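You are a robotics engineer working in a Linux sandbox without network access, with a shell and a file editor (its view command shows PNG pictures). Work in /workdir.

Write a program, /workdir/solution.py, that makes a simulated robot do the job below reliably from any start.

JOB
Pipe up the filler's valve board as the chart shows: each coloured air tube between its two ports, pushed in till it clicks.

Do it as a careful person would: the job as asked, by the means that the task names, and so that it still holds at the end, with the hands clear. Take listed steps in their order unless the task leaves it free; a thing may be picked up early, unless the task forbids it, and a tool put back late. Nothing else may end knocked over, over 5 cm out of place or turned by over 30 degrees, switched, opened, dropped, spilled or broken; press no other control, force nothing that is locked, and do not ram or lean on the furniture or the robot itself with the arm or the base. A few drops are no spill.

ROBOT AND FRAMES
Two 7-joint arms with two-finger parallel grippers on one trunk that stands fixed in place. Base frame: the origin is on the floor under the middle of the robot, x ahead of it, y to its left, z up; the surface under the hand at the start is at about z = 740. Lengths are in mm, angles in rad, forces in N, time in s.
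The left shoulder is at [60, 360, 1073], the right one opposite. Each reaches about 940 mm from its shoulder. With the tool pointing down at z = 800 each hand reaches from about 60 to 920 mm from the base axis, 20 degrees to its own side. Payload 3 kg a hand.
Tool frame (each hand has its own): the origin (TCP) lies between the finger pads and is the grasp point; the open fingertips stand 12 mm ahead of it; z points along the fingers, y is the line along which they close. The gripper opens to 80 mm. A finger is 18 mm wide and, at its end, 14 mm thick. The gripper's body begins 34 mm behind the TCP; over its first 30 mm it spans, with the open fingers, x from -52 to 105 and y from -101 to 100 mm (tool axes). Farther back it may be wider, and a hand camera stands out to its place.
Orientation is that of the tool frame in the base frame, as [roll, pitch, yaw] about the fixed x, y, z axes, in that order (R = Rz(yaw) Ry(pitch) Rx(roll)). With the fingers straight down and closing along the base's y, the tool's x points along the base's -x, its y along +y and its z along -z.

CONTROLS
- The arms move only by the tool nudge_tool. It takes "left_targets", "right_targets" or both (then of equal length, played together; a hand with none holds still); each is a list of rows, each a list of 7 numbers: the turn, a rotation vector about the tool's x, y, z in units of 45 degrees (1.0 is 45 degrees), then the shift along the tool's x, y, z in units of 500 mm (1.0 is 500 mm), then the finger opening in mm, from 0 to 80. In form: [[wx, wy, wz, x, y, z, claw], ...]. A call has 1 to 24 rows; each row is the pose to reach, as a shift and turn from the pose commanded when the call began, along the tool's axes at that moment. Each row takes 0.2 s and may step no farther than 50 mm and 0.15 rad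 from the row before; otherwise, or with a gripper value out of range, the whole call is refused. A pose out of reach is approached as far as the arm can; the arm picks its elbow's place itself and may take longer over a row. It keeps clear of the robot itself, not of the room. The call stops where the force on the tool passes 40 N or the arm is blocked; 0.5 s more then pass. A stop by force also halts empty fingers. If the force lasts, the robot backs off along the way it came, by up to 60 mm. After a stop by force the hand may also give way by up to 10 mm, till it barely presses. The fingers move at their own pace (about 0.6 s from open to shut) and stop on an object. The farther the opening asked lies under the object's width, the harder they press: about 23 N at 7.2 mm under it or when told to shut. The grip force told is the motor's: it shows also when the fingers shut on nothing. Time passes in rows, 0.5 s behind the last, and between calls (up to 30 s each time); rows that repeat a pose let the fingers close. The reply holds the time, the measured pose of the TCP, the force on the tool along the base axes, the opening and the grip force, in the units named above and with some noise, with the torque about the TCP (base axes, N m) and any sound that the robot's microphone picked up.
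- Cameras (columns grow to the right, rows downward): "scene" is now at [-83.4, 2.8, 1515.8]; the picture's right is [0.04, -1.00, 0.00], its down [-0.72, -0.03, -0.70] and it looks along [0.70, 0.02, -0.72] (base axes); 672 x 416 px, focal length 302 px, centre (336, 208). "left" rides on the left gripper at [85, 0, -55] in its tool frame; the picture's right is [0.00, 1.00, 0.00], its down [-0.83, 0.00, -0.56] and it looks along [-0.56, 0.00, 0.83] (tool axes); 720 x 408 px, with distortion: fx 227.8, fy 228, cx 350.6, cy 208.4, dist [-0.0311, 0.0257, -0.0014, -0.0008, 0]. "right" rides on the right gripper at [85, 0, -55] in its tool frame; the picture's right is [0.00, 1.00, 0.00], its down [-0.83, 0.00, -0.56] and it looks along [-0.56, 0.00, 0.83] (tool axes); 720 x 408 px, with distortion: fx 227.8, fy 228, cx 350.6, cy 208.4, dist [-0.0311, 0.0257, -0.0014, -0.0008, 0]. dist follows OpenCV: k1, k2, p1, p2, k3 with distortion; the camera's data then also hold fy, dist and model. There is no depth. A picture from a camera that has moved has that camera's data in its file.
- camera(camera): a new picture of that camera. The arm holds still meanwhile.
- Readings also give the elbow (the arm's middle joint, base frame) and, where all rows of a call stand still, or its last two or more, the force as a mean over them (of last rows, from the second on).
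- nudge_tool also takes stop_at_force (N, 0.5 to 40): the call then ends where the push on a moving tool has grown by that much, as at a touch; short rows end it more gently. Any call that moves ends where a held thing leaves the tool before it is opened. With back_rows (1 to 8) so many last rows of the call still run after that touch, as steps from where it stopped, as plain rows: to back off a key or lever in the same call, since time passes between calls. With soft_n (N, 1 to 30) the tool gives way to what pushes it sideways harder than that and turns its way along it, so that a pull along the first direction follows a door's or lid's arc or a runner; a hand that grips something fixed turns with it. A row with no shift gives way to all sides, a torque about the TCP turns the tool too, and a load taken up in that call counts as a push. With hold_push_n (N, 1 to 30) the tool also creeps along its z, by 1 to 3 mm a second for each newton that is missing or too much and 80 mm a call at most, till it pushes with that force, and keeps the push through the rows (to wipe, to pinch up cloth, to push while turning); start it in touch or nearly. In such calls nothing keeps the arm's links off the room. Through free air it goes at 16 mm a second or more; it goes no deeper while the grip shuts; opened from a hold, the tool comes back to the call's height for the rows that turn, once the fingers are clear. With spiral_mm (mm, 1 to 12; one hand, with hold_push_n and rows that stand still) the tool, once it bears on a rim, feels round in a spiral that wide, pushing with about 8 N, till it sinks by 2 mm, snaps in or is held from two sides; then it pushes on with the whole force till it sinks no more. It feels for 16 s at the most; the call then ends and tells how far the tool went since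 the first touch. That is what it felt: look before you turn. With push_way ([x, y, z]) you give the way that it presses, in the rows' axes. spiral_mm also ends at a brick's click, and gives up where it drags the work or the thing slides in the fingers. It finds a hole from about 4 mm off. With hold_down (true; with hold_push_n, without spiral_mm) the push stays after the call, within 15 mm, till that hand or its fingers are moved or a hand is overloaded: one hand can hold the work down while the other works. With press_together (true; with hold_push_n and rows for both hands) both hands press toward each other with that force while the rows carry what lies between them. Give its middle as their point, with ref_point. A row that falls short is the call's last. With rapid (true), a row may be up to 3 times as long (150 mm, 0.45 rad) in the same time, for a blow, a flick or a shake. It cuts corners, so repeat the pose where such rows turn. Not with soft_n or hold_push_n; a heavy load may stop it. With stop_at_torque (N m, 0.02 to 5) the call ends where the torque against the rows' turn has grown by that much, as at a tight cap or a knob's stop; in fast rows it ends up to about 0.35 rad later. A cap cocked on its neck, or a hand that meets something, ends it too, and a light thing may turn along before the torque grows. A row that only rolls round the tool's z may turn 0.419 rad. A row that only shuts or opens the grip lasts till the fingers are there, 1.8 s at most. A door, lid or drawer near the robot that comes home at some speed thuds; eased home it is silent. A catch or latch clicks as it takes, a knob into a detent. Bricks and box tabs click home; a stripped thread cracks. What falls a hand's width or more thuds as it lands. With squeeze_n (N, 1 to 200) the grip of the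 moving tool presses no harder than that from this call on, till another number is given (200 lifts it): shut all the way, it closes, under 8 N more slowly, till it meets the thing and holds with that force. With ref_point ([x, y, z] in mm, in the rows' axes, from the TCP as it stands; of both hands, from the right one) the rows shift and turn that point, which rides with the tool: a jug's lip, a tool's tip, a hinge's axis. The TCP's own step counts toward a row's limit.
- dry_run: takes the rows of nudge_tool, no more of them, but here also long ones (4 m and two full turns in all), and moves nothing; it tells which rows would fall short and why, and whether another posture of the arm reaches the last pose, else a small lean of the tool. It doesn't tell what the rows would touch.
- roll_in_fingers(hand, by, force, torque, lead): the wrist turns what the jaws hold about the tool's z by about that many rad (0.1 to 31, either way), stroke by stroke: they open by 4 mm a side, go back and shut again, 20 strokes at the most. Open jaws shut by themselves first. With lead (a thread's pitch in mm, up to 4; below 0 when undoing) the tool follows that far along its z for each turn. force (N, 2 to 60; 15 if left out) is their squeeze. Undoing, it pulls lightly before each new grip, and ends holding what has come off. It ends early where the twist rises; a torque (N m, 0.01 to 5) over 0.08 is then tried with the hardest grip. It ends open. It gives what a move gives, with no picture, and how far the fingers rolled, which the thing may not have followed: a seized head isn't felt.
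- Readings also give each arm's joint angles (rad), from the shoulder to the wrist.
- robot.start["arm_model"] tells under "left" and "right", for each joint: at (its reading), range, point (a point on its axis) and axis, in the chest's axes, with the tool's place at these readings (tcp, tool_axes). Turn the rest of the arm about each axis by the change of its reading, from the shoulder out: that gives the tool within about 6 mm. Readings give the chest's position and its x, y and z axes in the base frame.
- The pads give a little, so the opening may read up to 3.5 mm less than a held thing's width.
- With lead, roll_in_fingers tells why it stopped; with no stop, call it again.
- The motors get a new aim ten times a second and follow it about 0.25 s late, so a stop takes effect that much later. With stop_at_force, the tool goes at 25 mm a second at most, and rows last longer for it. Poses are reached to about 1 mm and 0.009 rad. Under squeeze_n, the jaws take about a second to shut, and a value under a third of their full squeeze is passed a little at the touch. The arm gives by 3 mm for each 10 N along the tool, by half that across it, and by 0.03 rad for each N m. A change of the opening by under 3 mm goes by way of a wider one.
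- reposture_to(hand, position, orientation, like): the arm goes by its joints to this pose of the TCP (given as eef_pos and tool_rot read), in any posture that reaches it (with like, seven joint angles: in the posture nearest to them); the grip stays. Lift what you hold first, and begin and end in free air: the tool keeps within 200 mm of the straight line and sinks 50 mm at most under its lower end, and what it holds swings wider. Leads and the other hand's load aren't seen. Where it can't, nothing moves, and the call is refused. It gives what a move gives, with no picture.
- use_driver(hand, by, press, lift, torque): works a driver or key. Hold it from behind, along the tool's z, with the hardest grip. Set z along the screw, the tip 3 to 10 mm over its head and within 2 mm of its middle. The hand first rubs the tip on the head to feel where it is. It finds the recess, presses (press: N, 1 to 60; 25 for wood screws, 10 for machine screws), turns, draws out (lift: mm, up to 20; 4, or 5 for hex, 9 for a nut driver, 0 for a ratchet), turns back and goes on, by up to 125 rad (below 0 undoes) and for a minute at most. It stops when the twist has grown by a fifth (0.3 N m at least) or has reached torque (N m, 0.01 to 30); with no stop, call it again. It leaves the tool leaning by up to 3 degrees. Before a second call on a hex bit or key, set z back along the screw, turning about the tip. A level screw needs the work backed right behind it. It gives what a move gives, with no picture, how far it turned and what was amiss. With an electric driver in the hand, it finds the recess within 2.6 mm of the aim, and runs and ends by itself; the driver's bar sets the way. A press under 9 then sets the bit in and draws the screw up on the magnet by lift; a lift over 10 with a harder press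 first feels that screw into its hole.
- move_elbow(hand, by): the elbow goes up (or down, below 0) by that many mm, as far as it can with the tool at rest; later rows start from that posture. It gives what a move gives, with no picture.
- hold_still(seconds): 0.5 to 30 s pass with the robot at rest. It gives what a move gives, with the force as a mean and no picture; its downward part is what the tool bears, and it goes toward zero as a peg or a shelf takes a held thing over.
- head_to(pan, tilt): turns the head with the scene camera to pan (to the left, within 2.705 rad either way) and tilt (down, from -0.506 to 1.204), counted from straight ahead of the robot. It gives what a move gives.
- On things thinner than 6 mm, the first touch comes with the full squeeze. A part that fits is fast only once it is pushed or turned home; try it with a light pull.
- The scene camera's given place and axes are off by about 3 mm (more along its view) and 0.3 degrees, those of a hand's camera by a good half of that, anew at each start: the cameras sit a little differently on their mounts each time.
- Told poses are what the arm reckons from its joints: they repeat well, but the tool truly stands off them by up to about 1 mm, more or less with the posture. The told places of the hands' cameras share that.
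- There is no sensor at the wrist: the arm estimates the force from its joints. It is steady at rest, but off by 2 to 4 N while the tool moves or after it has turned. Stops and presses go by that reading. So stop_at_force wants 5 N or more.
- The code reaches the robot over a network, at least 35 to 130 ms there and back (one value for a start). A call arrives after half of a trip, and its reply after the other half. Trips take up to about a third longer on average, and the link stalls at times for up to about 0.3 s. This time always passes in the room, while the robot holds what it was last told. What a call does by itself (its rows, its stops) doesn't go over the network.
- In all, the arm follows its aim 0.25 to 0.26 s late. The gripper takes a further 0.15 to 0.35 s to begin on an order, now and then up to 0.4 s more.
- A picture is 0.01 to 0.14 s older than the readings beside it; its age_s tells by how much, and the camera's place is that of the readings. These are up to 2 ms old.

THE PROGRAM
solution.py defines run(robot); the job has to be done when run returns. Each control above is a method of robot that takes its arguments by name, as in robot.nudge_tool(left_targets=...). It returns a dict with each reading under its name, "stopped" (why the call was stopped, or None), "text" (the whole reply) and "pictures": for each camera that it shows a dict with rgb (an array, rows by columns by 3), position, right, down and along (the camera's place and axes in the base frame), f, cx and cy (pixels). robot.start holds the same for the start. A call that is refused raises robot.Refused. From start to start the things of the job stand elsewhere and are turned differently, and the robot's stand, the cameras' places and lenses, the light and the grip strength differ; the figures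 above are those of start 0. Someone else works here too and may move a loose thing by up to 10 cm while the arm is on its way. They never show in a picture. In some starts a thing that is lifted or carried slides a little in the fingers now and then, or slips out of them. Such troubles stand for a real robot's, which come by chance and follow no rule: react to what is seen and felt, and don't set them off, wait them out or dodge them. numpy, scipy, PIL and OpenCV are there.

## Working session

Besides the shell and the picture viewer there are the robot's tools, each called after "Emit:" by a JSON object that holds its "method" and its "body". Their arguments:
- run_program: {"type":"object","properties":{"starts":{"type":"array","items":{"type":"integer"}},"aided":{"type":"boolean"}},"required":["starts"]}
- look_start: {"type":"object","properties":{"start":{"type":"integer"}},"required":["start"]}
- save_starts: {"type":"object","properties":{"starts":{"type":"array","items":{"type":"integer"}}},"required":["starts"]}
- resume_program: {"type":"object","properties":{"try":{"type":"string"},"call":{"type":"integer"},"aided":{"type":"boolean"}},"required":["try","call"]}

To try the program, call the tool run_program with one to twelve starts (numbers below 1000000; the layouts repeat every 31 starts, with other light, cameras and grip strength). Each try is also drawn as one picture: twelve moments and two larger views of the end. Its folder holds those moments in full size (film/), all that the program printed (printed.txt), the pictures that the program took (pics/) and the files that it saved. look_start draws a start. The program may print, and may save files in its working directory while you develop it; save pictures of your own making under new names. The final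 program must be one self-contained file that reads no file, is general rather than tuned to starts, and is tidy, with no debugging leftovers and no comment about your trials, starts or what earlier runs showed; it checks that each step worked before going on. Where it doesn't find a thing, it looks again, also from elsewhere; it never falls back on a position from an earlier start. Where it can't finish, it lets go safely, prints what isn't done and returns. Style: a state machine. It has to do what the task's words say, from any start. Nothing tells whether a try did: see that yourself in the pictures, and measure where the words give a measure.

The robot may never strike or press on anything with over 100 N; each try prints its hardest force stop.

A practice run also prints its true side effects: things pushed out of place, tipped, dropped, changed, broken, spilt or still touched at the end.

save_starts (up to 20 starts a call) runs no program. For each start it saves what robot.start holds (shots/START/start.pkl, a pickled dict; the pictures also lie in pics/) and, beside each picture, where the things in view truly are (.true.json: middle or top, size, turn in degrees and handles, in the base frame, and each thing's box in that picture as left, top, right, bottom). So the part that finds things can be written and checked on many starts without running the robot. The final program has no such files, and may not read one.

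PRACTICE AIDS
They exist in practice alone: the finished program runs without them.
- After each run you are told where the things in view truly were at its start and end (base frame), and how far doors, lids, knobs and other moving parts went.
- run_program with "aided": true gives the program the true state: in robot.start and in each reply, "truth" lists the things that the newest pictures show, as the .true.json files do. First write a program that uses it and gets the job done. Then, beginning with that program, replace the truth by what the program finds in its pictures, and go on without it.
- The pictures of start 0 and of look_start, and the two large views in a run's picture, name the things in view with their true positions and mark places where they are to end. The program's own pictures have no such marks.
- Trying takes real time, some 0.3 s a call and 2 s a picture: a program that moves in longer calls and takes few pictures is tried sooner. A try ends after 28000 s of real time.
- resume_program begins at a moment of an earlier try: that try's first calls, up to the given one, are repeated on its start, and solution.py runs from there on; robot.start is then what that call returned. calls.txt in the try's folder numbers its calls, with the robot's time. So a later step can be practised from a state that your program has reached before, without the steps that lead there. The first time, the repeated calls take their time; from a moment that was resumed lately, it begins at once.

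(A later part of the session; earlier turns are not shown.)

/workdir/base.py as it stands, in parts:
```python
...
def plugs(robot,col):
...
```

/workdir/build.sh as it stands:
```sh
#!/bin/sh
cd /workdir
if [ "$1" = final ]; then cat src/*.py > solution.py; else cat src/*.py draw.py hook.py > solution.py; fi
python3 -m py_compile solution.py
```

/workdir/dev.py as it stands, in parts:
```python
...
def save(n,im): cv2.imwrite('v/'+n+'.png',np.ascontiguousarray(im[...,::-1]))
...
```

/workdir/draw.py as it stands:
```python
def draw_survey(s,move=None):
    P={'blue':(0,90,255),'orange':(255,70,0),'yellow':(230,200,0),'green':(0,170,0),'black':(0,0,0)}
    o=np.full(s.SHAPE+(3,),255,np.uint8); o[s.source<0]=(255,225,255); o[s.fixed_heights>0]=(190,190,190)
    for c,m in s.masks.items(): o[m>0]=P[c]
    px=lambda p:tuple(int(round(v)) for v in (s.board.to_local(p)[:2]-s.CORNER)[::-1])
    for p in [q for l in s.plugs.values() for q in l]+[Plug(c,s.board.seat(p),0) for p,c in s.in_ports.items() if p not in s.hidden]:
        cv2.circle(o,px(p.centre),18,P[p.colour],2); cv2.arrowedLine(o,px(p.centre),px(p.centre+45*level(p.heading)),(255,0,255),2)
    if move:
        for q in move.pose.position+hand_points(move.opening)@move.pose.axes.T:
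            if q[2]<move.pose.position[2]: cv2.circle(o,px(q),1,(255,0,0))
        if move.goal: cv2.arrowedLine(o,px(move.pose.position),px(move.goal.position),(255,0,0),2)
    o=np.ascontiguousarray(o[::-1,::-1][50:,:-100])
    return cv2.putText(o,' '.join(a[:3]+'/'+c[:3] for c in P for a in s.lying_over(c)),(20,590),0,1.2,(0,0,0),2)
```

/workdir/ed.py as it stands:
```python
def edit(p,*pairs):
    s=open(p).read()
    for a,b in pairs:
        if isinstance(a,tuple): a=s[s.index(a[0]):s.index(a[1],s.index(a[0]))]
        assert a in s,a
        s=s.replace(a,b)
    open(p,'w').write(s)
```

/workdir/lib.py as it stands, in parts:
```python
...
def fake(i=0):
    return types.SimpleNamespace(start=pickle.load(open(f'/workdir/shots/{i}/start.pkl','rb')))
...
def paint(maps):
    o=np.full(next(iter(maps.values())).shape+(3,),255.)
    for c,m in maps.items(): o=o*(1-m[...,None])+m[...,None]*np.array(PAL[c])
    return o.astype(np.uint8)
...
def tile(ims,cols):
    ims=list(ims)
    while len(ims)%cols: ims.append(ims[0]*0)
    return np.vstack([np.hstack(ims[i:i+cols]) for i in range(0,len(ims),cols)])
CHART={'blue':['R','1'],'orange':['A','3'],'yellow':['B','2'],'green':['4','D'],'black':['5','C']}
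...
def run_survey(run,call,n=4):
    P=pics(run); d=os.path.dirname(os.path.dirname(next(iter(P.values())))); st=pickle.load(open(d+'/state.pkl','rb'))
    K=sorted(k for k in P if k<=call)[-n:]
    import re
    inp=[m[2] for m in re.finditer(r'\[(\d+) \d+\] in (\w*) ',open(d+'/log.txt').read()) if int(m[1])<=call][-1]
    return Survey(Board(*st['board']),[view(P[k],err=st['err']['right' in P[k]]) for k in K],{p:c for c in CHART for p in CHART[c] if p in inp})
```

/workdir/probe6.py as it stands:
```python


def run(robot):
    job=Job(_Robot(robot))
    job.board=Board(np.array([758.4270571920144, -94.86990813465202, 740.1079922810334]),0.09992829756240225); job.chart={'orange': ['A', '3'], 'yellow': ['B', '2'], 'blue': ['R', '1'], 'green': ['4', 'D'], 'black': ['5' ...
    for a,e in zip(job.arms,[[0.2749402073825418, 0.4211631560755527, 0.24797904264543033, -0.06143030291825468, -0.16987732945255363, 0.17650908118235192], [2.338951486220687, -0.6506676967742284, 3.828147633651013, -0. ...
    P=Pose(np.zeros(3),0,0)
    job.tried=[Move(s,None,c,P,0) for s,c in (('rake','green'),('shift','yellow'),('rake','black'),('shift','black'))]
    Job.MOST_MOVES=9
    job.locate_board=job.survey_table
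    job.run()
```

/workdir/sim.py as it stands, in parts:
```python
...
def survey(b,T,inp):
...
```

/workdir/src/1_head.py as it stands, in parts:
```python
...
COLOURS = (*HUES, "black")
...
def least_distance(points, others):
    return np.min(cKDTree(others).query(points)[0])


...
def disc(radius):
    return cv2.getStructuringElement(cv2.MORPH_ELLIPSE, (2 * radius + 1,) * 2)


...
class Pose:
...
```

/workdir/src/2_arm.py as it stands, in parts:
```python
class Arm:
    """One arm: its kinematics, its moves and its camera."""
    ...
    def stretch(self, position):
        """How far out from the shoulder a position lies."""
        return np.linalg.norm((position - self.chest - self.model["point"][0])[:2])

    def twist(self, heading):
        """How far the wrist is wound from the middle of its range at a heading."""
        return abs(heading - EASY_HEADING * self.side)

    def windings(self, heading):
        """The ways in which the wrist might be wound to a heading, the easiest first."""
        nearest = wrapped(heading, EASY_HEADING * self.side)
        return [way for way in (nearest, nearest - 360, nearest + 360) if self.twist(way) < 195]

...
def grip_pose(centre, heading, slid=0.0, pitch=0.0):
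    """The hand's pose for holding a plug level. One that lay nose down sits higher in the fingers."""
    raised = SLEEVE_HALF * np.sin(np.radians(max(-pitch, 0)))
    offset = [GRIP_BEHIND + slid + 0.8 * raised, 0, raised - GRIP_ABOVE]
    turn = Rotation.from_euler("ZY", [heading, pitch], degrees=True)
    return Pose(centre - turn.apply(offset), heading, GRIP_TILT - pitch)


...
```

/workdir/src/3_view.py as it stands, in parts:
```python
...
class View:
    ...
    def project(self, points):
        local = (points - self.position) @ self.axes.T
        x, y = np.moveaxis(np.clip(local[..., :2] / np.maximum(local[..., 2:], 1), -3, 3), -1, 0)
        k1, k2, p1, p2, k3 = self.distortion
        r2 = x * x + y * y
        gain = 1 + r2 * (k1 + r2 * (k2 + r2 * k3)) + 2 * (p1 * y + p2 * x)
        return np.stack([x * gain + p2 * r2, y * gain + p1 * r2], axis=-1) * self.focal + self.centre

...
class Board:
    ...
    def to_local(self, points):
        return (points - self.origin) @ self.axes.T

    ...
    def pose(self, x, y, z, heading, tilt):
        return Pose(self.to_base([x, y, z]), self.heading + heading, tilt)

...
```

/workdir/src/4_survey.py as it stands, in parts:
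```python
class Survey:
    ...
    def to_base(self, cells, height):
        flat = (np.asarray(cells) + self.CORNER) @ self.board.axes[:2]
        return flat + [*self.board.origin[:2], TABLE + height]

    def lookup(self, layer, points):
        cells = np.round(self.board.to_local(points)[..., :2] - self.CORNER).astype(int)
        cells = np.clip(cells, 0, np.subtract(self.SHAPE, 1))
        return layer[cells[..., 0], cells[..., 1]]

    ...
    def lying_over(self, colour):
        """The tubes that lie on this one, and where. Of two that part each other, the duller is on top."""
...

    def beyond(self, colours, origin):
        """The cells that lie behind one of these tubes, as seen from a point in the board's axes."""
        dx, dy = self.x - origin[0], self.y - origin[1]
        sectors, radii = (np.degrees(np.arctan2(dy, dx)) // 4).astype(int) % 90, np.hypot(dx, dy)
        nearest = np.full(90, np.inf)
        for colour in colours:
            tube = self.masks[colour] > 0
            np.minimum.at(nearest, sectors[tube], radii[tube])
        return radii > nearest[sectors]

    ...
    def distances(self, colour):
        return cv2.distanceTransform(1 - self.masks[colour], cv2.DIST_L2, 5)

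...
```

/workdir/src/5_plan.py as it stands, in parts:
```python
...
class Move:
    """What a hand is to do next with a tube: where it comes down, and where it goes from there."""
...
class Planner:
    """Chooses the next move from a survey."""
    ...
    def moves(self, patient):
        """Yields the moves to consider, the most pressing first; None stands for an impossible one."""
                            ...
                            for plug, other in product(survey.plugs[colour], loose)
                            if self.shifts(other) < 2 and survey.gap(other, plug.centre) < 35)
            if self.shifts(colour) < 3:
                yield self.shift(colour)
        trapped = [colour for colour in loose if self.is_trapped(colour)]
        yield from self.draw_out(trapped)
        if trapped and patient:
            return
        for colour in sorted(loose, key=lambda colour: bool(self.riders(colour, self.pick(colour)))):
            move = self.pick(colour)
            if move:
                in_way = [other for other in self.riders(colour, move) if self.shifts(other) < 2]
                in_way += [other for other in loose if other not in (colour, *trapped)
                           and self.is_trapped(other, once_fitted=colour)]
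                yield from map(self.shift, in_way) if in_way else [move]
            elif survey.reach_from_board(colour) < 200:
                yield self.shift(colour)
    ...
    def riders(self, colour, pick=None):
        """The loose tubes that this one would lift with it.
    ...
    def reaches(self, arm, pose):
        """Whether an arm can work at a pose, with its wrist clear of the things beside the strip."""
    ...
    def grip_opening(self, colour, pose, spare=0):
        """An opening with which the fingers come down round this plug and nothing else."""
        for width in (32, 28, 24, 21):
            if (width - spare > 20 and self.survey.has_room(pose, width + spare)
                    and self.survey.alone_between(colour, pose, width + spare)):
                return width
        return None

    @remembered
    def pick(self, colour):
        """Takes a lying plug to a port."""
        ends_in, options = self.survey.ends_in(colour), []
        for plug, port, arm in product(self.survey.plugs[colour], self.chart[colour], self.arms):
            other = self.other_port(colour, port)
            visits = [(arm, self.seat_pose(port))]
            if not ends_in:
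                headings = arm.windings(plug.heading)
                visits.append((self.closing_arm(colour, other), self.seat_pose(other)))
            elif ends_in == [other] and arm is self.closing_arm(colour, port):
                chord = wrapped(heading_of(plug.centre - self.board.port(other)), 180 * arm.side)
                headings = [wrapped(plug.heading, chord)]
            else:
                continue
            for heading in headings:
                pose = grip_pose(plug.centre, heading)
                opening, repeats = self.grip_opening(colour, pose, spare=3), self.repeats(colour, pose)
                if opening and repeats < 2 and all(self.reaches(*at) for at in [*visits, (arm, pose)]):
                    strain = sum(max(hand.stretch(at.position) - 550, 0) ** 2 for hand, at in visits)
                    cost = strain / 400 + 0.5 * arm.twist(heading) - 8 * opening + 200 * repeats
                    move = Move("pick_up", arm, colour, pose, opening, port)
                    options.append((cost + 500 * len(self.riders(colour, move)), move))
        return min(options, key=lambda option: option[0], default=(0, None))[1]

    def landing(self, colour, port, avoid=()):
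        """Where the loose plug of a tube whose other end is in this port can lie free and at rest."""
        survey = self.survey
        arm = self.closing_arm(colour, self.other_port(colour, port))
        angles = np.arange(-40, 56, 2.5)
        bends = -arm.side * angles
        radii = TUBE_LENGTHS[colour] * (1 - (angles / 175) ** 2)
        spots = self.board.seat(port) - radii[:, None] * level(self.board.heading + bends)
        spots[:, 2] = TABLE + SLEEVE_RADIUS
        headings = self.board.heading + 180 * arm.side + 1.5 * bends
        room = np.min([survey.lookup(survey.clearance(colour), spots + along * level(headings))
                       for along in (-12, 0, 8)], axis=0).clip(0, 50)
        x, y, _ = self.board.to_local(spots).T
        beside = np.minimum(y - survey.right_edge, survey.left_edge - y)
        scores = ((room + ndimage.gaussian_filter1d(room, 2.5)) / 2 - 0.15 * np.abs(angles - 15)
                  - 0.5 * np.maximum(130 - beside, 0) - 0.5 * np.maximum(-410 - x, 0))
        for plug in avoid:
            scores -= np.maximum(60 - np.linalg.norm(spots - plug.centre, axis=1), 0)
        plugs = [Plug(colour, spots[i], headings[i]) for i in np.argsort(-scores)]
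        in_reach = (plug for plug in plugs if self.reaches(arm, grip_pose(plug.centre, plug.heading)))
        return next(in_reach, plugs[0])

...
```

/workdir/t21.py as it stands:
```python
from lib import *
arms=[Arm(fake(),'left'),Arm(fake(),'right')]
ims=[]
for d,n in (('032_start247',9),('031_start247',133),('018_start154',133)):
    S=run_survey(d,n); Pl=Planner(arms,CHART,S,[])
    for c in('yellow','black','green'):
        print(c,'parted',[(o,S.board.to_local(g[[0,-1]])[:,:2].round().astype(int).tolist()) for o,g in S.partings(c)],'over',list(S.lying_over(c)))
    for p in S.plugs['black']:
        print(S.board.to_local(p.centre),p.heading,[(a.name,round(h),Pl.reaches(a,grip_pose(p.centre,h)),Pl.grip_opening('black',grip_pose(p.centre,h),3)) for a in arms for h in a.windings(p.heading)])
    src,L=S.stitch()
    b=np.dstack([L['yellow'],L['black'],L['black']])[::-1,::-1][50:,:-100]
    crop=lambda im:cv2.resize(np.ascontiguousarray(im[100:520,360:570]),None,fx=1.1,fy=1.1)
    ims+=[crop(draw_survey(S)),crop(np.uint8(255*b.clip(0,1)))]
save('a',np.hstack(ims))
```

View /workdir/v/a.png

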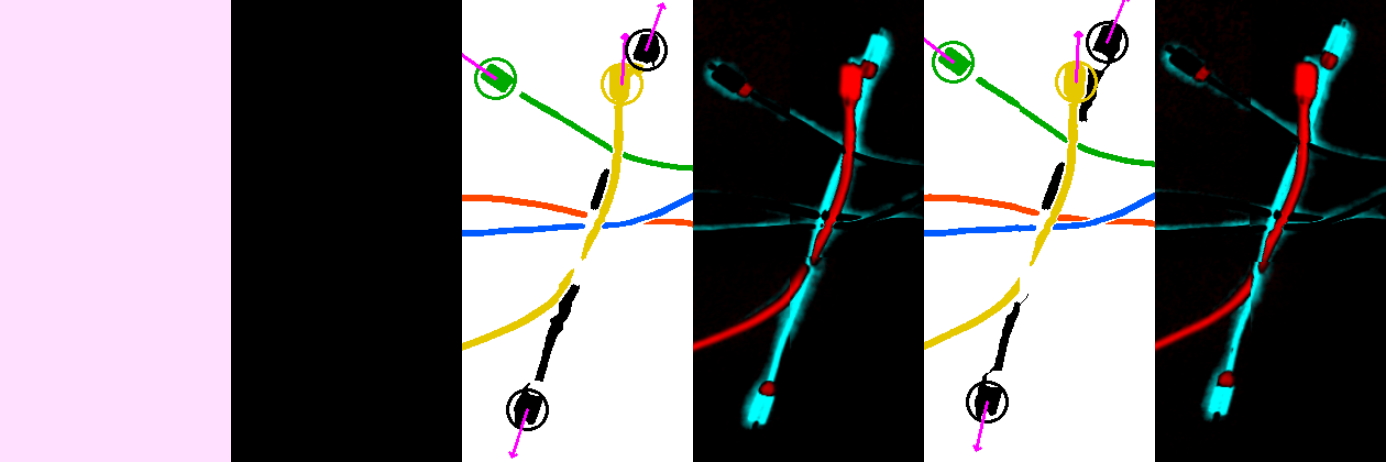

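```bash
cd /workdir && head -3 runs/032_start247/calls.txt; ls runs/032_start247/pics | head -12 | tr '\n' ' '; python3 - <<'EOF'
from ed import edit
edit('lib.py',("    K=sorted(k for k in P if k<=call)[-n:]\n","    off=len(open(d+'/calls.txt').readlines())-int(open(d+'/log.txt').readlines()[-1][1:].split()[0])\n    K=sorted(k for k in P if k<=call+off)[-n:]\n"))
edit('t21.py',("(('032_start247',9),('031_start247',133),('018_start154',133))","(('032_start247',9),)"))
EOF
python3 t21.py
```

```text
1 2.6 s reposture_to
2 4.1 s reposture_to
3 4.2 s camera
154_left.json 154_left.png 156_left.json 156_left.png 158_right.json 158_right.png 160_right.json 160_right.png 165_right.json 165_right.png 181_right.json 181_right.png yellow parted [('black', [[-276, 38], [-267, 29]])] over ['black']
black parted [] over []
green parted [('yellow', [[-173, -7], [-169, 3]])] over ['yellow']
[-403.36   79.41    7.39] 161.25 [('left', 161, np.True_, 32), ('right', -199, np.True_, 32)]
[-76.9  -28.06   7.39] -19.25 [('left', -19, np.True_, 32), ('right', -19, np.True_, 32)]
```

```bash
cd /workdir && cat > t22.py <<'EOF'
from lib import *
arms=[Arm(fake(30),'left'),Arm(fake(30),'right')]
print(arms[0].chest)
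for d,n in (('032_start247',9),('031_start247',133),('018_start154',133)):
    S=run_survey(d,n); P=Pose(np.zeros(3),0,0)
    Pl=Planner(arms,CHART,S,[Move(s,None,c,P,0) for s,c in (('rake','green'),('shift','yellow'),('rake','black'),('shift','black'))])
    for p in S.plugs['black']:
        print(S.board.to_local(p.centre),[(a.name,round(h),Pl.reaches(a,grip_pose(p.centre,h)),a.stretch(p.centre).round(),a.twist(h)) for a in arms for h in a.windings(p.heading)])
    m=next(filter(None,Pl.moves(True))); print({c:list(S.lying_over(c)) for c in COLOURS}); print('=>',m.state,m.colour,m.arm.name,m.port,m.pose)
EOF
python3 t22.py
```

```text
[  -0.1   -0.2 1073. ]
[-403.36   79.41    7.39] [('left', 161, np.True_, np.float64(478.0), np.float64(56.25)), ('right', -199, np.True_, np.float64(453.0), np.float64(93.75))]
[-76.9  -28.06   7.39] [('left', -19, np.True_, np.float64(787.0), np.float64(124.25)), ('right', -19, np.True_, np.float64(665.0), np.float64(85.75))]
{'orange': ['yellow', 'blue', 'black'], 'yellow': ['black'], 'blue': ['yellow'], 'green': ['yellow'], 'black': []}
=> pick_up black right 5 Pose(position=array([ 678.28, -121.91,  755.8 ]), heading=np.float64(-19.25), tilt=20.0)
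[-403.21   79.83    7.39] [('left', 161, np.True_, np.float64(478.0), np.float64(56.25)), ('right', -199, np.True_, np.float64(454.0), np.float64(93.75))]
[-76.37 -28.04   7.39] [('left', -19, np.True_, np.float64(788.0), np.float64(123.75)), ('right', -19, np.True_, np.float64(666.0), np.float64(86.25))]
{'orange': ['yellow', 'blue', 'black'], 'yellow': ['black'], 'blue': ['yellow'], 'green': ['yellow'], 'black': []}
=> pick_up black right 5 Pose(position=array([ 678.79, -121.92,  755.8 ]), heading=np.float64(-18.75), tilt=20.0)
[-395.75   81.69    7.36] [('left', 167, np.True_, np.float64(480.0), np.float64(62.0)), ('right', -193, np.True_, np.float64(461.0), np.float64(88.0))]
[-69.04 -27.46   7.36] [('left', -22, np.True_, np.float64(793.0), np.float64(126.75)), ('right', -22, np.True_, np.float64(673.0), np.float64(83.25))]
{'orange': ['blue', 'yellow', 'black'], 'yellow': ['black'], 'blue': ['yellow'], 'green': ['yellow'], 'black': ['yellow', 'green']}
=> shift yellow left None Pose(position=array([397.41,  75.  , 753.7 ]), heading=np.float64(119.27061963972699), tilt=0.0)
```

```bash
cd /workdir && python3 - <<'EOF'
from ed import edit
edit('src/4_survey.py',
(("    @remembered\n    def partings","    def beyond("),'''    @remembered
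    def partings(self, colour):
        """The gaps in a tube's trace, each as a row of points."""
        count, labels = cv2.connectedComponents(self.masks[colour])
        pieces = sorted((np.argwhere(labels == label)[::3] for label in range(1, count)), key=len)
        trace, gaps = pieces.pop() if pieces else None, []
        while pieces:
            piece = pieces.pop(np.argmin([least_distance(piece, trace) for piece in pieces]))
            widths, nearest = cKDTree(trace).query(piece)
            if widths.min() > 130:
                break
            ends = piece[widths.argmin()], trace[nearest[widths.argmin()]]
            gaps.append(self.to_base(np.linspace(*ends, 31), 0))
            trace = np.vstack([trace, piece])
        return gaps

    @remembered
    def lying_over(self, colour):
        """The tubes that lie on this one, and where. Of two parted at one place, the duller is on top."""
        crossings = {}
        sleeves = cv2.dilate(self.thick[colour], disc(4))
        for gap in self.partings(colour):
            away = {other: self.gap(other, gap) for other in COLOURS if other != colour}
            over = [other for other in away if away[other] < (12.5 if other == "black" else 4.5)]
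            # Beside other tubes, black is often missing from the map.
            if not over and away.get("black", np.inf) < 40 and not self.lookup(sleeves, gap).any():
                over = ["black"]
            for other in over:
                parted = any(least_distance(gap, its_gap) < 10 for its_gap in self.partings(other))
                if not parted or COLOURS.index(other) > COLOURS.index(colour):
                    crossings.setdefault(other, []).append(gap.mean(axis=0))
        return crossings

'''))
edit('src/5_plan.py',
('''                    options.append((cost + 500 * len(self.riders(colour, move)), move))
''','''                    options.append((cost + self.tangle_cost(move), move))
'''),
("    def landing(self",'''    def tangle_cost(self, pick):
        """What speaks against lifting a tube by this end: tubes that lie on it or beside the plug."""
        room = min(self.survey.gap(other, pick.pose.position) for other in COLOURS if other != pick.colour)
        return 500 * len(self.riders(pick.colour, pick)) + max(60 - room, 0)

    def landing(self'''))
EOF
python3 t22.py | grep -v "^\["; python3 t19.py 015 016 018 031 | grep -v shift | tr '\n' ';'
```

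```text
{'orange': ['yellow', 'blue', 'black'], 'yellow': ['black'], 'blue': ['yellow'], 'green': ['yellow'], 'black': ['yellow']}
=> pick_up yellow right 2 Pose(position=array([ 648.31, -100.35,  755.8 ]), heading=np.float64(-4.75), tilt=20.0)
{'orange': ['yellow', 'blue', 'black'], 'yellow': ['black'], 'blue': ['yellow'], 'green': ['yellow'], 'black': ['yellow']}
=> pick_up yellow right 2 Pose(position=array([ 648.42, -100.43,  755.8 ]), heading=np.float64(-4.5), tilt=20.0)
{'orange': ['blue', 'yellow', 'black'], 'yellow': ['black'], 'blue': ['yellow'], 'green': ['yellow'], 'black': ['yellow']}
=> pick_up black right 5 Pose(position=array([366.11, -13.45, 755.8 ]), heading=np.float64(-193.0), tilt=20.0)
015_32@91 +blu/gre yel/gre gre/bla yel/bla blu/yel -;015_32@141 +yel/gre -;015_32@185 +blu/gre yel/gre -;015_32@223 +yel/gre -;015_32@247 +yel/blu -;015_38@115 +bla/ora -ora/bla;015_38@139 +bla/ora -ora/bla;015_38@269 + -ora/blu;015_38@303 + -ora/blu;015_51@139 +blu/bla bla/ora -;015_55@171 +yel/blu -;015_55@204 +yel/blu -;015_55@312 +yel/blu -;015_55@356 +yel/blu -;015_55@387 +yel/blu -;016_105@44 +bla/gre -gre/bla;016_105@69 +bla/gre -gre/bla;016_107@89 +gre/bla -;016_95@43 +yel/bla -;016_95@78 +gre/bla -;016_95@110 +gre/bla -;016_99@135 +bla/ora -ora/bla;016_99@171 + -ora/bla;016_99@239 +bla/ora -;016_99@272 +bla/ora -;018_124@228 + -yel/bla;018_130@135 +bla/ora bla/yel -yel/blu;018_130@172 +bla/gre -gre/bla;018_130@204 +bla/gre -gre/bla;018_147@91 +bla/yel -yel/bla;018_147@257 +blu/bla -;018_150@43 +ora/yel -;018_150@135 +gre/bla -;018_153@67 +bla/ora -ora/bla;018_153@89 +bla/ora -ora/bla;018_153@126 +bla/ora -;018_153@160 +bla/ora bla/yel -;018_154@65 +yel/bla -;018_154@133 +bla/yel -;031_217@248 +ora/blu -;031_221@155 + -ora/blu;031_221@227 + -ora/blu;031_226@43 +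 -yel/bla;031_226@107 +bla/yel -yel/bla;031_231@89 +gre/bla -;031_241@112 + -yel/blu;031_241@134 + -yel/blu;031_241@174 + -yel/blu;031_241@209 + -yel/blu;031_247@133 +yel/bla bla/yel -;031_247@170 +gre/ora blu/ora -ora/blu;031_247@205 +gre/ora blu/ora -;031_247@213 +ora/blu -;031_247@222 +gre/ora blu/ora -;310 68 23;
```

```bash
cd /workdir && python3 - <<'EOF'
from ed import edit
edit('src/5_plan.py',
("key=lambda colour: bool(self.riders(colour, self.pick(colour)))):","key=self.burden):"),
("    def landing(self",'''    def burden(self, colour):
        """Ranks a tube by how freely it would lift."""
        if not self.riders(colour):
            return -1
        return self.tangle_cost(self.pick(colour)) if self.pick(colour) else np.inf

    def landing(self'''))
EOF
python3 t22.py | grep "^=>"; cat > t20.py <<'EOF'
from lib import *
ims=[]
for d,n,a,c in (('015_start38',269,'orange','blue'),('031_start221',155,'orange','blue'),('031_start241',134,'yellow','blue'),('031_start226',43,'yellow','black'),('018_start124',228,'yellow','black'),('016_start99',171,'orange','black')):
    S=run_survey(d,n); print(d,{k:list(S.lying_over(k)) for k in (a,c)})
    D=np.where(S.masks[c]>0,S.distances(a),999); k=np.array(np.unravel_index(D.argmin(),D.shape)); g=S.to_base(k,5)
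    v=S.views[S.lookup(S.source,g)]; u=v.project(g).astype(int)
    ims.append(cv2.resize(cv2.getRectSubPix(v.rgb,(130,130),tuple(map(float,u))),(260,260),interpolation=cv2.INTER_CUBIC))
    ims.append(cv2.resize(cv2.getRectSubPix(paint(S.masks),(150,150),(float(k[1]),float(k[0]))),(260,260),interpolation=0))
save('a',tile(ims,4))
EOF
python3 t20.py
```

```text
=> pick_up black right 5 Pose(position=array([358.24, -17.29, 755.8 ]), heading=np.float64(-198.75), tilt=20.0)
=> pick_up black right 5 Pose(position=array([358.39, -16.86, 755.8 ]), heading=np.float64(-198.75), tilt=20.0)
=> pick_up black right 5 Pose(position=array([366.11, -13.45, 755.8 ]), heading=np.float64(-193.0), tilt=20.0)
015_start38 {'orange': ['black', 'green'], 'blue': ['black', 'yellow']}
031_start221 {'orange': ['green'], 'blue': ['green']}
031_start241 {'yellow': [], 'blue': ['green']}
031_start226 {'yellow': [], 'black': []}
018_start124 {'yellow': [], 'black': []}
016_start99 {'orange': ['green', 'yellow'], 'black': ['blue', 'yellow']}
```

View /workdir/v/a.png

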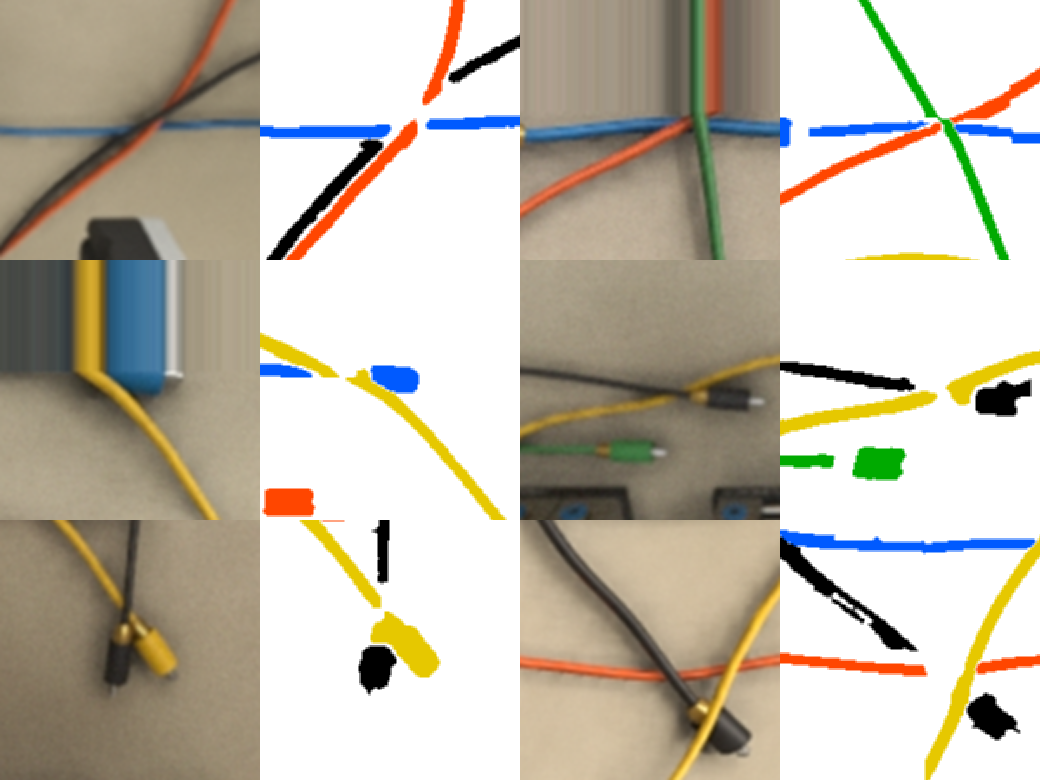

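```bash
cd /workdir && python3 - <<'EOF'
from ed import edit
edit('src/4_survey.py',
(("    @remembered\n    def partings","    def beyond("),'''    def trace_gaps(self, colour):
        """Yields the gaps in a tube's trace, each as a row of points."""
        count, labels = cv2.connectedComponents(self.masks[colour])
        pieces = sorted((np.argwhere(labels == label)[::3] for label in range(1, count)), key=len)
        trace = pieces.pop() if pieces else None
        while pieces:
            piece = pieces.pop(np.argmin([least_distance(piece, trace) for piece in pieces]))
            widths, nearest = cKDTree(trace).query(piece)
            if widths.min() > 130:
                break
            ends = piece[widths.argmin()], trace[nearest[widths.argmin()]]
            yield self.to_base(np.linspace(*ends, 31), 0)
            trace = np.vstack([trace, piece])

    @remembered
    def partings(self, colour):
        """The tubes that run through gaps in this one's trace, each with its gap."""
        found = []
        sleeves = cv2.dilate(self.thick[colour], disc(4))
        for gap in self.trace_gaps(colour):
            away = {other: self.gap(other, gap) for other in COLOURS if other != colour}
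            tubes = [other for other in away if away[other] < (12.5 if other == "black" else 4.5)]
            # Brass parts all colours but yellow; beside other tubes, black often goes unmapped.
            is_ferrule = colour != "yellow" and self.lookup(sleeves, gap).any()
            if not tubes and not is_ferrule and away.get("black", np.inf) < 40:
                tubes = ["black"]
            found += [(other, gap) for other in tubes]
        return found

    @remembered
    def lying_over(self, colour):
        """The tubes that lie on this one, and where. Of two parted at one place, the duller is on top."""
        crossings = {}
        for other, gap in self.partings(colour):
            parted = any(least_distance(gap, its_gap) < 10 for _, its_gap in self.partings(other))
            if not parted or COLOURS.index(other) > COLOURS.index(colour):
                crossings.setdefault(other, []).append(gap.mean(axis=0))
        return crossings

'''))
EOF
python3 t22.py | grep "^=>"; python3 t20.py; sed -i 's/MOST_MOVES=9/MOST_MOVES=8/' probe6.py; cat src/*.py draw.py hook.py probe6.py > solution.py
```

```text
=> pick_up black right 5 Pose(position=array([358.24, -17.29, 755.8 ]), heading=np.float64(-198.75), tilt=20.0)
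=> pick_up black right 5 Pose(position=array([358.39, -16.86, 755.8 ]), heading=np.float64(-198.75), tilt=20.0)
=> pick_up black right 5 Pose(position=array([366.11, -13.45, 755.8 ]), heading=np.float64(-193.0), tilt=20.0)
015_start38 {'orange': ['black', 'green'], 'blue': ['black', 'yellow']}
031_start221 {'orange': ['green'], 'blue': ['green']}
031_start241 {'yellow': [], 'blue': ['green', 'yellow']}
031_start226 {'yellow': ['black'], 'black': []}
018_start124 {'yellow': ['black'], 'black': []}
016_start99 {'orange': ['green', 'yellow'], 'black': ['blue', 'yellow']}
```

Emit:
{"method": "resume_program", "body": {"try": "031_start247", "call": 124}}

```text
start 247: the program ran to its end; ended at 459 s after 156 calls; force stops 0; side effects: none; picture: runs/033_start247/film.png
truly, at the start (base frame, mm): blue air tube middle [525.0, 26.0, 745.0]; blue plug middle [532.0, 256.0, 747.0], turned 178.0 degrees; blue plug middle [565.0, -197.0, 747.0], turned 23.0 degrees; orange air tube middle [523.0, -130.0, 743.0]; orange plug middle [549.0, 99.0, 747.0], turned -4.0 degrees; orange plug middle [490.0, -358.0, 747.0], turned 174.0 degrees; yellow air tube middle [677.0, 51.0, 746.0]; yellow plug middle [623.0, 234.0, 747.0], turned -166.0 degrees; yellow plug middle [746.0, -126.0, 749.0], turned 10.0 degrees; green air tube middle [731.0, -166.0, 745.0]; green plug middle [752.0, 33.0, 748.0], turned 173.0 degrees; green plug middle [738.0, -366.0, 747.0], turned 7.0 degrees; black air tube middle [719.0, -40.0, 744.0]; black plug middle [698.0, 129.0, 747.0], turned -178.0 degrees; black plug middle [757.0, -206.0, 747.0], turned 15.0 degrees; cylinder middle [613.0, -440.0, 781.0], turned 90.0 degrees
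truly, at the end (base frame, mm): blue air tube middle [523.0, 26.0, 745.0]; blue plug middle [531.0, 256.0, 748.0], turned 178.0 degrees; blue plug middle [555.0, -200.0, 748.0], turned 17.0 degrees; orange air tube middle [527.0, -107.0, 743.0]; orange plug middle [551.0, 123.0, 748.0], turned 48.0 degrees; orange plug middle [494.0, -335.0, 748.0], turned 160.0 degrees; yellow air tube middle [649.0, 9.0, 765.0]; yellow plug middle [746.0, 80.0, 778.0], turned 91.0 degrees; yellow plug middle [746.0, -57.0, 778.0], turned 89.0 degrees; green air tube middle [571.0, -156.0, 744.0]; green plug middle [600.0, 41.0, 748.0], turned 161.0 degrees; green plug middle [580.0, -355.0, 748.0], turned 8.0 degrees; black air tube middle [657.0, -204.0, 760.0]; black plug middle [746.0, -171.0, 778.0], turned 90.0 degrees; black plug middle [746.0, -247.0, 778.0], turned 93.0 degrees; check valve middle [547.0, -440.0, 763.0], turned 90.0 degrees
Not done: orange into port A, orange into port 3, blue into port R, blue into port 1, green into port 4, green into port D
```

```bash
cd /workdir && mkdir -p keep/v7 && cp src/*.py keep/v7/ && ./build.sh; df -h . | tail -1
```

```text
/dev/vda        252G  4.8G   77G   6% /
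```

Emit:
{"method": "run_program", "body": {"starts": [249,255,271,272,274,276,278]}}

```text
start 249: the program ran to its end; ended at 1125 s after 672 calls; force stops 0; side effects: none; picture: runs/034_start249/film.png
truly, at the start (base frame, mm): blue air tube middle [527.0, 143.0, 743.0]; blue plug middle [588.0, 365.0, 747.0], turned 164.0 degrees; blue plug middle [470.0, -81.0, 747.0], turned -14.0 degrees; orange air tube middle [553.0, 13.0, 743.0]; orange plug middle [617.0, 233.0, 747.0], turned -25.0 degrees; orange plug middle [526.0, -215.0, 747.0], turned 175.0 degrees; yellow air tube middle [655.0, -81.0, 745.0]; yellow plug middle [714.0, 100.0, 748.0], turned -29.0 degrees; yellow plug middle [585.0, -259.0, 747.0], turned 158.0 degrees; green air tube middle [631.0, -7.0, 744.0]; green plug middle [624.0, 194.0, 747.0], turned -179.0 degrees; green plug middle [648.0, -207.0, 748.0], turned -5.0 degrees; black air tube middle [695.0, 40.0, 744.0]; black plug middle [722.0, 208.0, 747.0], turned 171.0 degrees; black plug middle [669.0, -129.0, 747.0], turned -9.0 degrees; cylinder middle [613.0, -390.0, 781.0], turned 90.0 degrees
truly, at the end (base frame, mm): blue air tube middle [639.0, 152.0, 758.0]; blue plug middle [746.0, 275.0, 778.0], turned -89.0 degrees; blue plug middle [746.0, 31.0, 778.0], turned -92.0 degrees; orange air tube middle [639.0, 78.0, 759.0]; orange plug middle [746.0, 200.0, 778.0], turned -77.0 degrees; orange plug middle [746.0, -45.0, 778.0], turned 92.0 degrees; yellow air tube middle [651.0, 60.0, 760.0]; yellow plug middle [746.0, -7.0, 778.0], turned -89.0 degrees; yellow plug middle [746.0, 130.0, 778.0], turned -91.0 degrees; green air tube middle [646.0, -169.0, 761.0]; green plug middle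 [746.0, -83.0, 778.0], turned -90.0 degrees; green plug middle [746.0, -253.0, 778.0], turned -90.0 degrees; black air tube middle [657.0, -158.0, 762.0]; black plug middle [746.0, -121.0, 777.0], turned 89.0 degrees; black plug middle [746.0, -197.0, 778.0], turned 90.0 degrees; check valve middle [547.0, -450.0, 763.0], turned 90.0 degrees
pick_up: the fingers did not shut on the orange plug alone
All ten plugs clicked home.

start 255: the program ran to its end; ended at 973 s after 589 calls; force stops 0; side effects: none; picture: runs/034_start255/film.png
truly, at the start (base frame, mm): blue air tube middle [482.0, -17.0, 743.0]; blue plug middle [486.0, 214.0, 747.0], turned 179.0 degrees; blue plug middle [481.0, -248.0, 747.0], turned 0.0 degrees; orange air tube middle [636.0, -90.0, 743.0]; orange plug middle [575.0, 132.0, 747.0], turned 18.0 degrees; orange plug middle [675.0, -317.0, 747.0], turned -171.0 degrees; yellow air tube middle [625.0, 128.0, 745.0]; yellow plug middle [649.0, 316.0, 747.0], turned 175.0 degrees; yellow plug middle [563.0, -50.0, 748.0], turned -44.0 degrees; green air tube middle [672.0, 53.0, 744.0]; green plug middle [715.0, 249.0, 747.0], turned 168.0 degrees; green plug middle [628.0, -143.0, 748.0], turned -25.0 degrees; black air tube middle [682.0, -13.0, 745.0]; black plug middle [645.0, 152.0, 748.0], turned 16.0 degrees; black plug middle [689.0, -183.0, 747.0], turned -180.0 degrees; check valve middle [547.0, -390.0, 763.0], turned 90.0 degrees
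truly, at the end (base frame, mm): blue air tube middle [639.0, 152.0, 759.0]; blue plug middle [746.0, 31.0, 778.0], turned -79.0 degrees; blue plug middle [746.0, 275.0, 777.0], turned 112.0 degrees; orange air tube middle [640.0, 77.0, 757.0]; orange plug middle [746.0, 200.0, 778.0], turned -59.0 degrees; orange plug middle [746.0, -45.0, 778.0], turned -107.0 degrees; yellow air tube middle [651.0, 74.0, 760.0]; yellow plug middle [746.0, 130.0, 778.0], turned -89.0 degrees; yellow plug middle [746.0, -7.0, 778.0], turned -91.0 degrees; green air tube middle [647.0, -167.0, 761.0]; green plug middle [746.0, -253.0, 778.0], turned -91.0 degrees; green plug middle [746.0, -83.0, 778.0], turned -89.0 degrees; black air tube middle [656.0, -157.0, 760.0]; black plug middle [746.0, -197.0, 778.0], turned -85.0 degrees; black plug middle [746.0, -121.0, 778.0], turned -97.0 degrees; check valve middle [547.0, -450.0, 763.0], turned 90.0 degrees
All ten plugs clicked home.

start 271: the program ran to its end; ended at 1075 s after 663 calls; force stops 0; side effects: none; picture: runs/034_start271/film.png
truly, at the start (base frame, mm): blue air tube middle [586.0, -84.0, 743.0]; blue plug middle [533.0, 141.0, 747.0], turned -167.0 degrees; blue plug middle [646.0, -306.0, 747.0], turned 18.0 degrees; orange air tube middle [516.0, -5.0, 743.0]; orange plug middle [475.0, 222.0, 747.0], turned 11.0 degrees; orange plug middle [556.0, -232.0, 747.0], turned -170.0 degrees; yellow air tube middle [665.0, 64.0, 745.0]; yellow plug middle [716.0, 248.0, 747.0], turned -19.0 degrees; yellow plug middle [631.0, -123.0, 747.0], turned 175.0 degrees; green air tube middle [674.0, -67.0, 744.0]; green plug middle [632.0, 129.0, 747.0], turned 13.0 degrees; green plug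 middle [713.0, -264.0, 747.0], turned -171.0 degrees; black air tube middle [680.0, -43.0, 745.0]; black plug middle [718.0, 124.0, 747.0], turned -14.0 degrees; black plug middle [634.0, -207.0, 747.0], turned 165.0 degrees; cylinder middle [613.0, -390.0, 781.0], turned 90.0 degrees
truly, at the end (base frame, mm): blue air tube middle [640.0, 151.0, 759.0]; blue plug middle [746.0, 31.0, 778.0], turned -89.0 degrees; blue plug middle [746.0, 275.0, 778.0], turned -90.0 degrees; orange air tube middle [639.0, 79.0, 761.0]; orange plug middle [746.0, 200.0, 778.0], turned -86.0 degrees; orange plug middle [746.0, -45.0, 778.0], turned -93.0 degrees; yellow air tube middle [649.0, 67.0, 760.0]; yellow plug middle [746.0, 130.0, 778.0], turned -89.0 degrees; yellow plug middle [746.0, -7.0, 778.0], turned -91.0 degrees; green air tube middle [647.0, -167.0, 759.0]; green plug middle [746.0, -83.0, 778.0], turned 146.0 degrees; green plug middle [746.0, -253.0, 777.0], turned 176.0 degrees; black air tube middle [656.0, -157.0, 764.0]; black plug middle [746.0, -197.0, 778.0], turned -90.0 degrees; black plug middle [746.0, -121.0, 778.0], turned -91.0 degrees; check valve middle [547.0, -450.0, 763.0], turned 90.0 degrees
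All ten plugs clicked home.

start 272: the program ran to its end; ended at 1044 s after 636 calls; force stops 0; side effects: none; picture: runs/034_start272/film.png
truly, at the start (base frame, mm): blue air tube middle [473.0, -26.0, 743.0]; blue plug middle [495.0, 204.0, 747.0], turned 174.0 degrees; blue plug middle [452.0, -256.0, 747.0], turned -5.0 degrees; orange air tube middle [569.0, -86.0, 743.0]; orange plug middle [565.0, 145.0, 747.0], turned 2.0 degrees; orange plug middle [572.0, -317.0, 747.0], turned -180.0 degrees; yellow air tube middle [677.0, 111.0, 744.0]; yellow plug middle [663.0, 300.0, 747.0], turned -169.0 degrees; yellow plug middle [655.0, -77.0, 747.0], turned -13.0 degrees; green air tube middle [634.0, 34.0, 744.0]; green plug middle [624.0, 234.0, 747.0], turned -177.0 degrees; green plug middle [646.0, -166.0, 747.0], turned 5.0 degrees; black air tube middle [732.0, -54.0, 744.0]; black plug middle [723.0, 117.0, 747.0], turned -176.0 degrees; black plug middle [737.0, -224.0, 747.0], turned 2.0 degrees; cylinder middle [613.0, -390.0, 781.0], turned 90.0 degrees
truly, at the end (base frame, mm): blue air tube middle [639.0, 151.0, 759.0]; blue plug middle [746.0, 31.0, 778.0], turned -1.0 degrees; blue plug middle [746.0, 275.0, 778.0], turned 97.0 degrees; orange air tube middle [639.0, 78.0, 758.0]; orange plug middle [746.0, 200.0, 778.0], turned -79.0 degrees; orange plug middle [746.0, -45.0, 778.0], turned -92.0 degrees; yellow air tube middle [650.0, 61.0, 760.0]; yellow plug middle [746.0, 130.0, 778.0], turned 90.0 degrees; yellow plug middle [746.0, -7.0, 778.0], turned 90.0 degrees; green air tube middle [648.0, -167.0, 758.0]; green plug middle [746.0, -83.0, 778.0], turned 89.0 degrees; green plug middle [746.0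, -253.0, 778.0], turned 92.0 degrees; black air tube middle [656.0, -155.0, 762.0]; black plug middle [746.0, -121.0, 778.0], turned 79.0 degrees; black plug middle [746.0, -197.0, 778.0], turned 93.0 degrees; check valve middle [547.0, -450.0, 763.0], turned 90.0 degrees
All ten plugs clicked home.

start 274: the program ran to its end; ended at 1004 s after 636 calls; force stops 0; side effects: none; picture: runs/034_start274/film.png
truly, at the start (base frame, mm): blue air tube middle [539.0, 80.0, 743.0]; blue plug middle [568.0, 309.0, 747.0], turned 172.0 degrees; blue plug middle [512.0, -149.0, 747.0], turned -6.0 degrees; orange air tube middle [610.0, 16.0, 744.0]; orange plug middle [616.0, 247.0, 748.0], turned -173.0 degrees; orange plug middle [595.0, -214.0, 747.0], turned -8.0 degrees; yellow air tube middle [595.0, 136.0, 744.0]; yellow plug middle [657.0, 316.0, 747.0], turned -22.0 degrees; yellow plug middle [537.0, -46.0, 747.0], turned 161.0 degrees; green air tube middle [681.0, -119.0, 746.0]; green plug middle [745.0, 70.0, 748.0], turned 160.0 degrees; green plug middle [645.0, -316.0, 748.0], turned -8.0 degrees; black air tube middle [695.0, -41.0, 744.0]; black plug middle [678.0, 129.0, 747.0], turned -177.0 degrees; black plug middle [718.0, -210.0, 747.0], turned 7.0 degrees; cylinder middle [613.0, -390.0, 781.0], turned 90.0 degrees
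truly, at the end (base frame, mm): blue air tube middle [639.0, 151.0, 759.0]; blue plug middle [746.0, 31.0, 778.0], turned -75.0 degrees; blue plug middle [746.0, 275.0, 778.0], turned 97.0 degrees; orange air tube middle [640.0, 77.0, 757.0]; orange plug middle [746.0, 200.0, 778.0], turned 90.0 degrees; orange plug middle [746.0, -45.0, 778.0], turned 91.0 degrees; yellow air tube middle [650.0, 64.0, 760.0]; yellow plug middle [746.0, 130.0, 778.0], turned 90.0 degrees; yellow plug middle [746.0, -7.0, 778.0], turned 90.0 degrees; green air tube middle [647.0, -168.0, 762.0]; green plug middle [746.0, -253.0, 778.0], turned -90.0 degrees; green plug middle [746.0, -83.0, 778.0], turned -90.0 degrees; black air tube middle [658.0, -150.0, 761.0]; black plug middle [746.0, -121.0, 778.0], turned -57.0 degrees; black plug middle [746.0, -197.0, 778.0], turned 93.0 degrees; check valve middle [547.0, -450.0, 763.0], turned 90.0 degrees
All ten plugs clicked home.

start 276: the program ran to its end; ended at 1033 s after 621 calls; force stops 0; side effects: none; picture: runs/034_start276/film.png
truly, at the start (base frame, mm): blue air tube middle [473.0, -14.0, 743.0]; blue plug middle [487.0, 217.0, 747.0], turned 176.0 degrees; blue plug middle [461.0, -244.0, 747.0], turned -3.0 degrees; orange air tube middle [543.0, 69.0, 743.0]; orange plug middle [583.0, 296.0, 747.0], turned -10.0 degrees; orange plug middle [500.0, -158.0, 747.0], turned 169.0 degrees; yellow air tube middle [617.0, 108.0, 744.0]; yellow plug middle [638.0, 298.0, 747.0], turned -6.0 degrees; yellow plug middle [594.0, -81.0, 747.0], turned 173.0 degrees; green air tube middle [659.0, -67.0, 744.0]; green plug middle [636.0, 133.0, 747.0], turned -174.0 degrees; green plug middle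 [684.0, -266.0, 747.0], turned 8.0 degrees; black air tube middle [726.0, 50.0, 744.0]; black plug middle [734.0, 221.0, 747.0], turned 177.0 degrees; black plug middle [720.0, -120.0, 747.0], turned -2.0 degrees; cylinder middle [613.0, -390.0, 781.0], turned 90.0 degrees
truly, at the end (base frame, mm): blue air tube middle [639.0, 151.0, 758.0]; blue plug middle [746.0, 31.0, 778.0], turned 61.0 degrees; blue plug middle [746.0, 275.0, 777.0], turned 108.0 degrees; orange air tube middle [640.0, 77.0, 757.0]; orange plug middle [746.0, 200.0, 778.0], turned 45.0 degrees; orange plug middle [746.0, -45.0, 778.0], turned -97.0 degrees; yellow air tube middle [650.0, 67.0, 759.0]; yellow plug middle [746.0, 130.0, 778.0], turned -86.0 degrees; yellow plug middle [746.0, -7.0, 778.0], turned -95.0 degrees; green air tube middle [646.0, -167.0, 761.0]; green plug middle [746.0, -83.0, 778.0], turned -90.0 degrees; green plug middle [746.0, -253.0, 777.0], turned -89.0 degrees; black air tube middle [656.0, -158.0, 761.0]; black plug middle [745.0, -121.0, 777.0], turned -70.0 degrees; black plug middle [746.0, -197.0, 778.0], turned -94.0 degrees; check valve middle [547.0, -450.0, 763.0], turned 90.0 degrees
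All ten plugs clicked home.

start 278: the program ran to its end; ended at 1061 s after 642 calls; force stops 0; side effects: none; picture: runs/034_start278/film.png
truly, at the start (base frame, mm): blue air tube middle [525.0, 26.0, 745.0]; blue plug middle [532.0, 255.0, 747.0], turned 178.0 degrees; blue plug middle [565.0, -197.0, 747.0], turned 23.0 degrees; orange air tube middle [523.0, -130.0, 743.0]; orange plug middle [549.0, 99.0, 747.0], turned -4.0 degrees; orange plug middle [490.0, -359.0, 747.0], turned 174.0 degrees; yellow air tube middle [677.0, 51.0, 746.0]; yellow plug middle [623.0, 233.0, 747.0], turned -166.0 degrees; yellow plug middle [746.0, -127.0, 749.0], turned 10.0 degrees; green air tube middle [731.0, -166.0, 745.0]; green plug middle [752.0, 33.0, 748.0], turned 173.0 degrees; green plug middle [738.0, -366.0, 747.0], turned 7.0 degrees; black air tube middle [719.0, -40.0, 744.0]; black plug middle [698.0, 129.0, 747.0], turned -178.0 degrees; black plug middle [757.0, -206.0, 747.0], turned 15.0 degrees; cylinder middle [613.0, -440.0, 781.0], turned 90.0 degrees
truly, at the end (base frame, mm): blue air tube middle [639.0, 104.0, 758.0]; blue plug middle [746.0, 225.0, 778.0], turned -87.0 degrees; blue plug middle [746.0, -19.0, 778.0], turned -95.0 degrees; orange air tube middle [639.0, 29.0, 761.0]; orange plug middle [746.0, 150.0, 778.0], turned -85.0 degrees; orange plug middle [746.0, -95.0, 778.0], turned -91.0 degrees; yellow air tube middle [650.0, 9.0, 761.0]; yellow plug middle [746.0, 80.0, 778.0], turned 90.0 degrees; yellow plug middle [746.0, -57.0, 778.0], turned 89.0 degrees; green air tube middle [647.0, -216.0, 759.0]; green plug middle [746.0, -303.0, 778.0], turned -86.0 degrees; green plug middle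 [746.0, -133.0, 778.0], turned -93.0 degrees; black air tube middle [656.0, -204.0, 762.0]; black plug middle [746.0, -171.0, 778.0], turned -91.0 degrees; black plug middle [746.0, -247.0, 778.0], turned -89.0 degrees; check valve middle [547.0, -440.0, 763.0], turned 90.0 degrees
All ten plugs clicked home.
```

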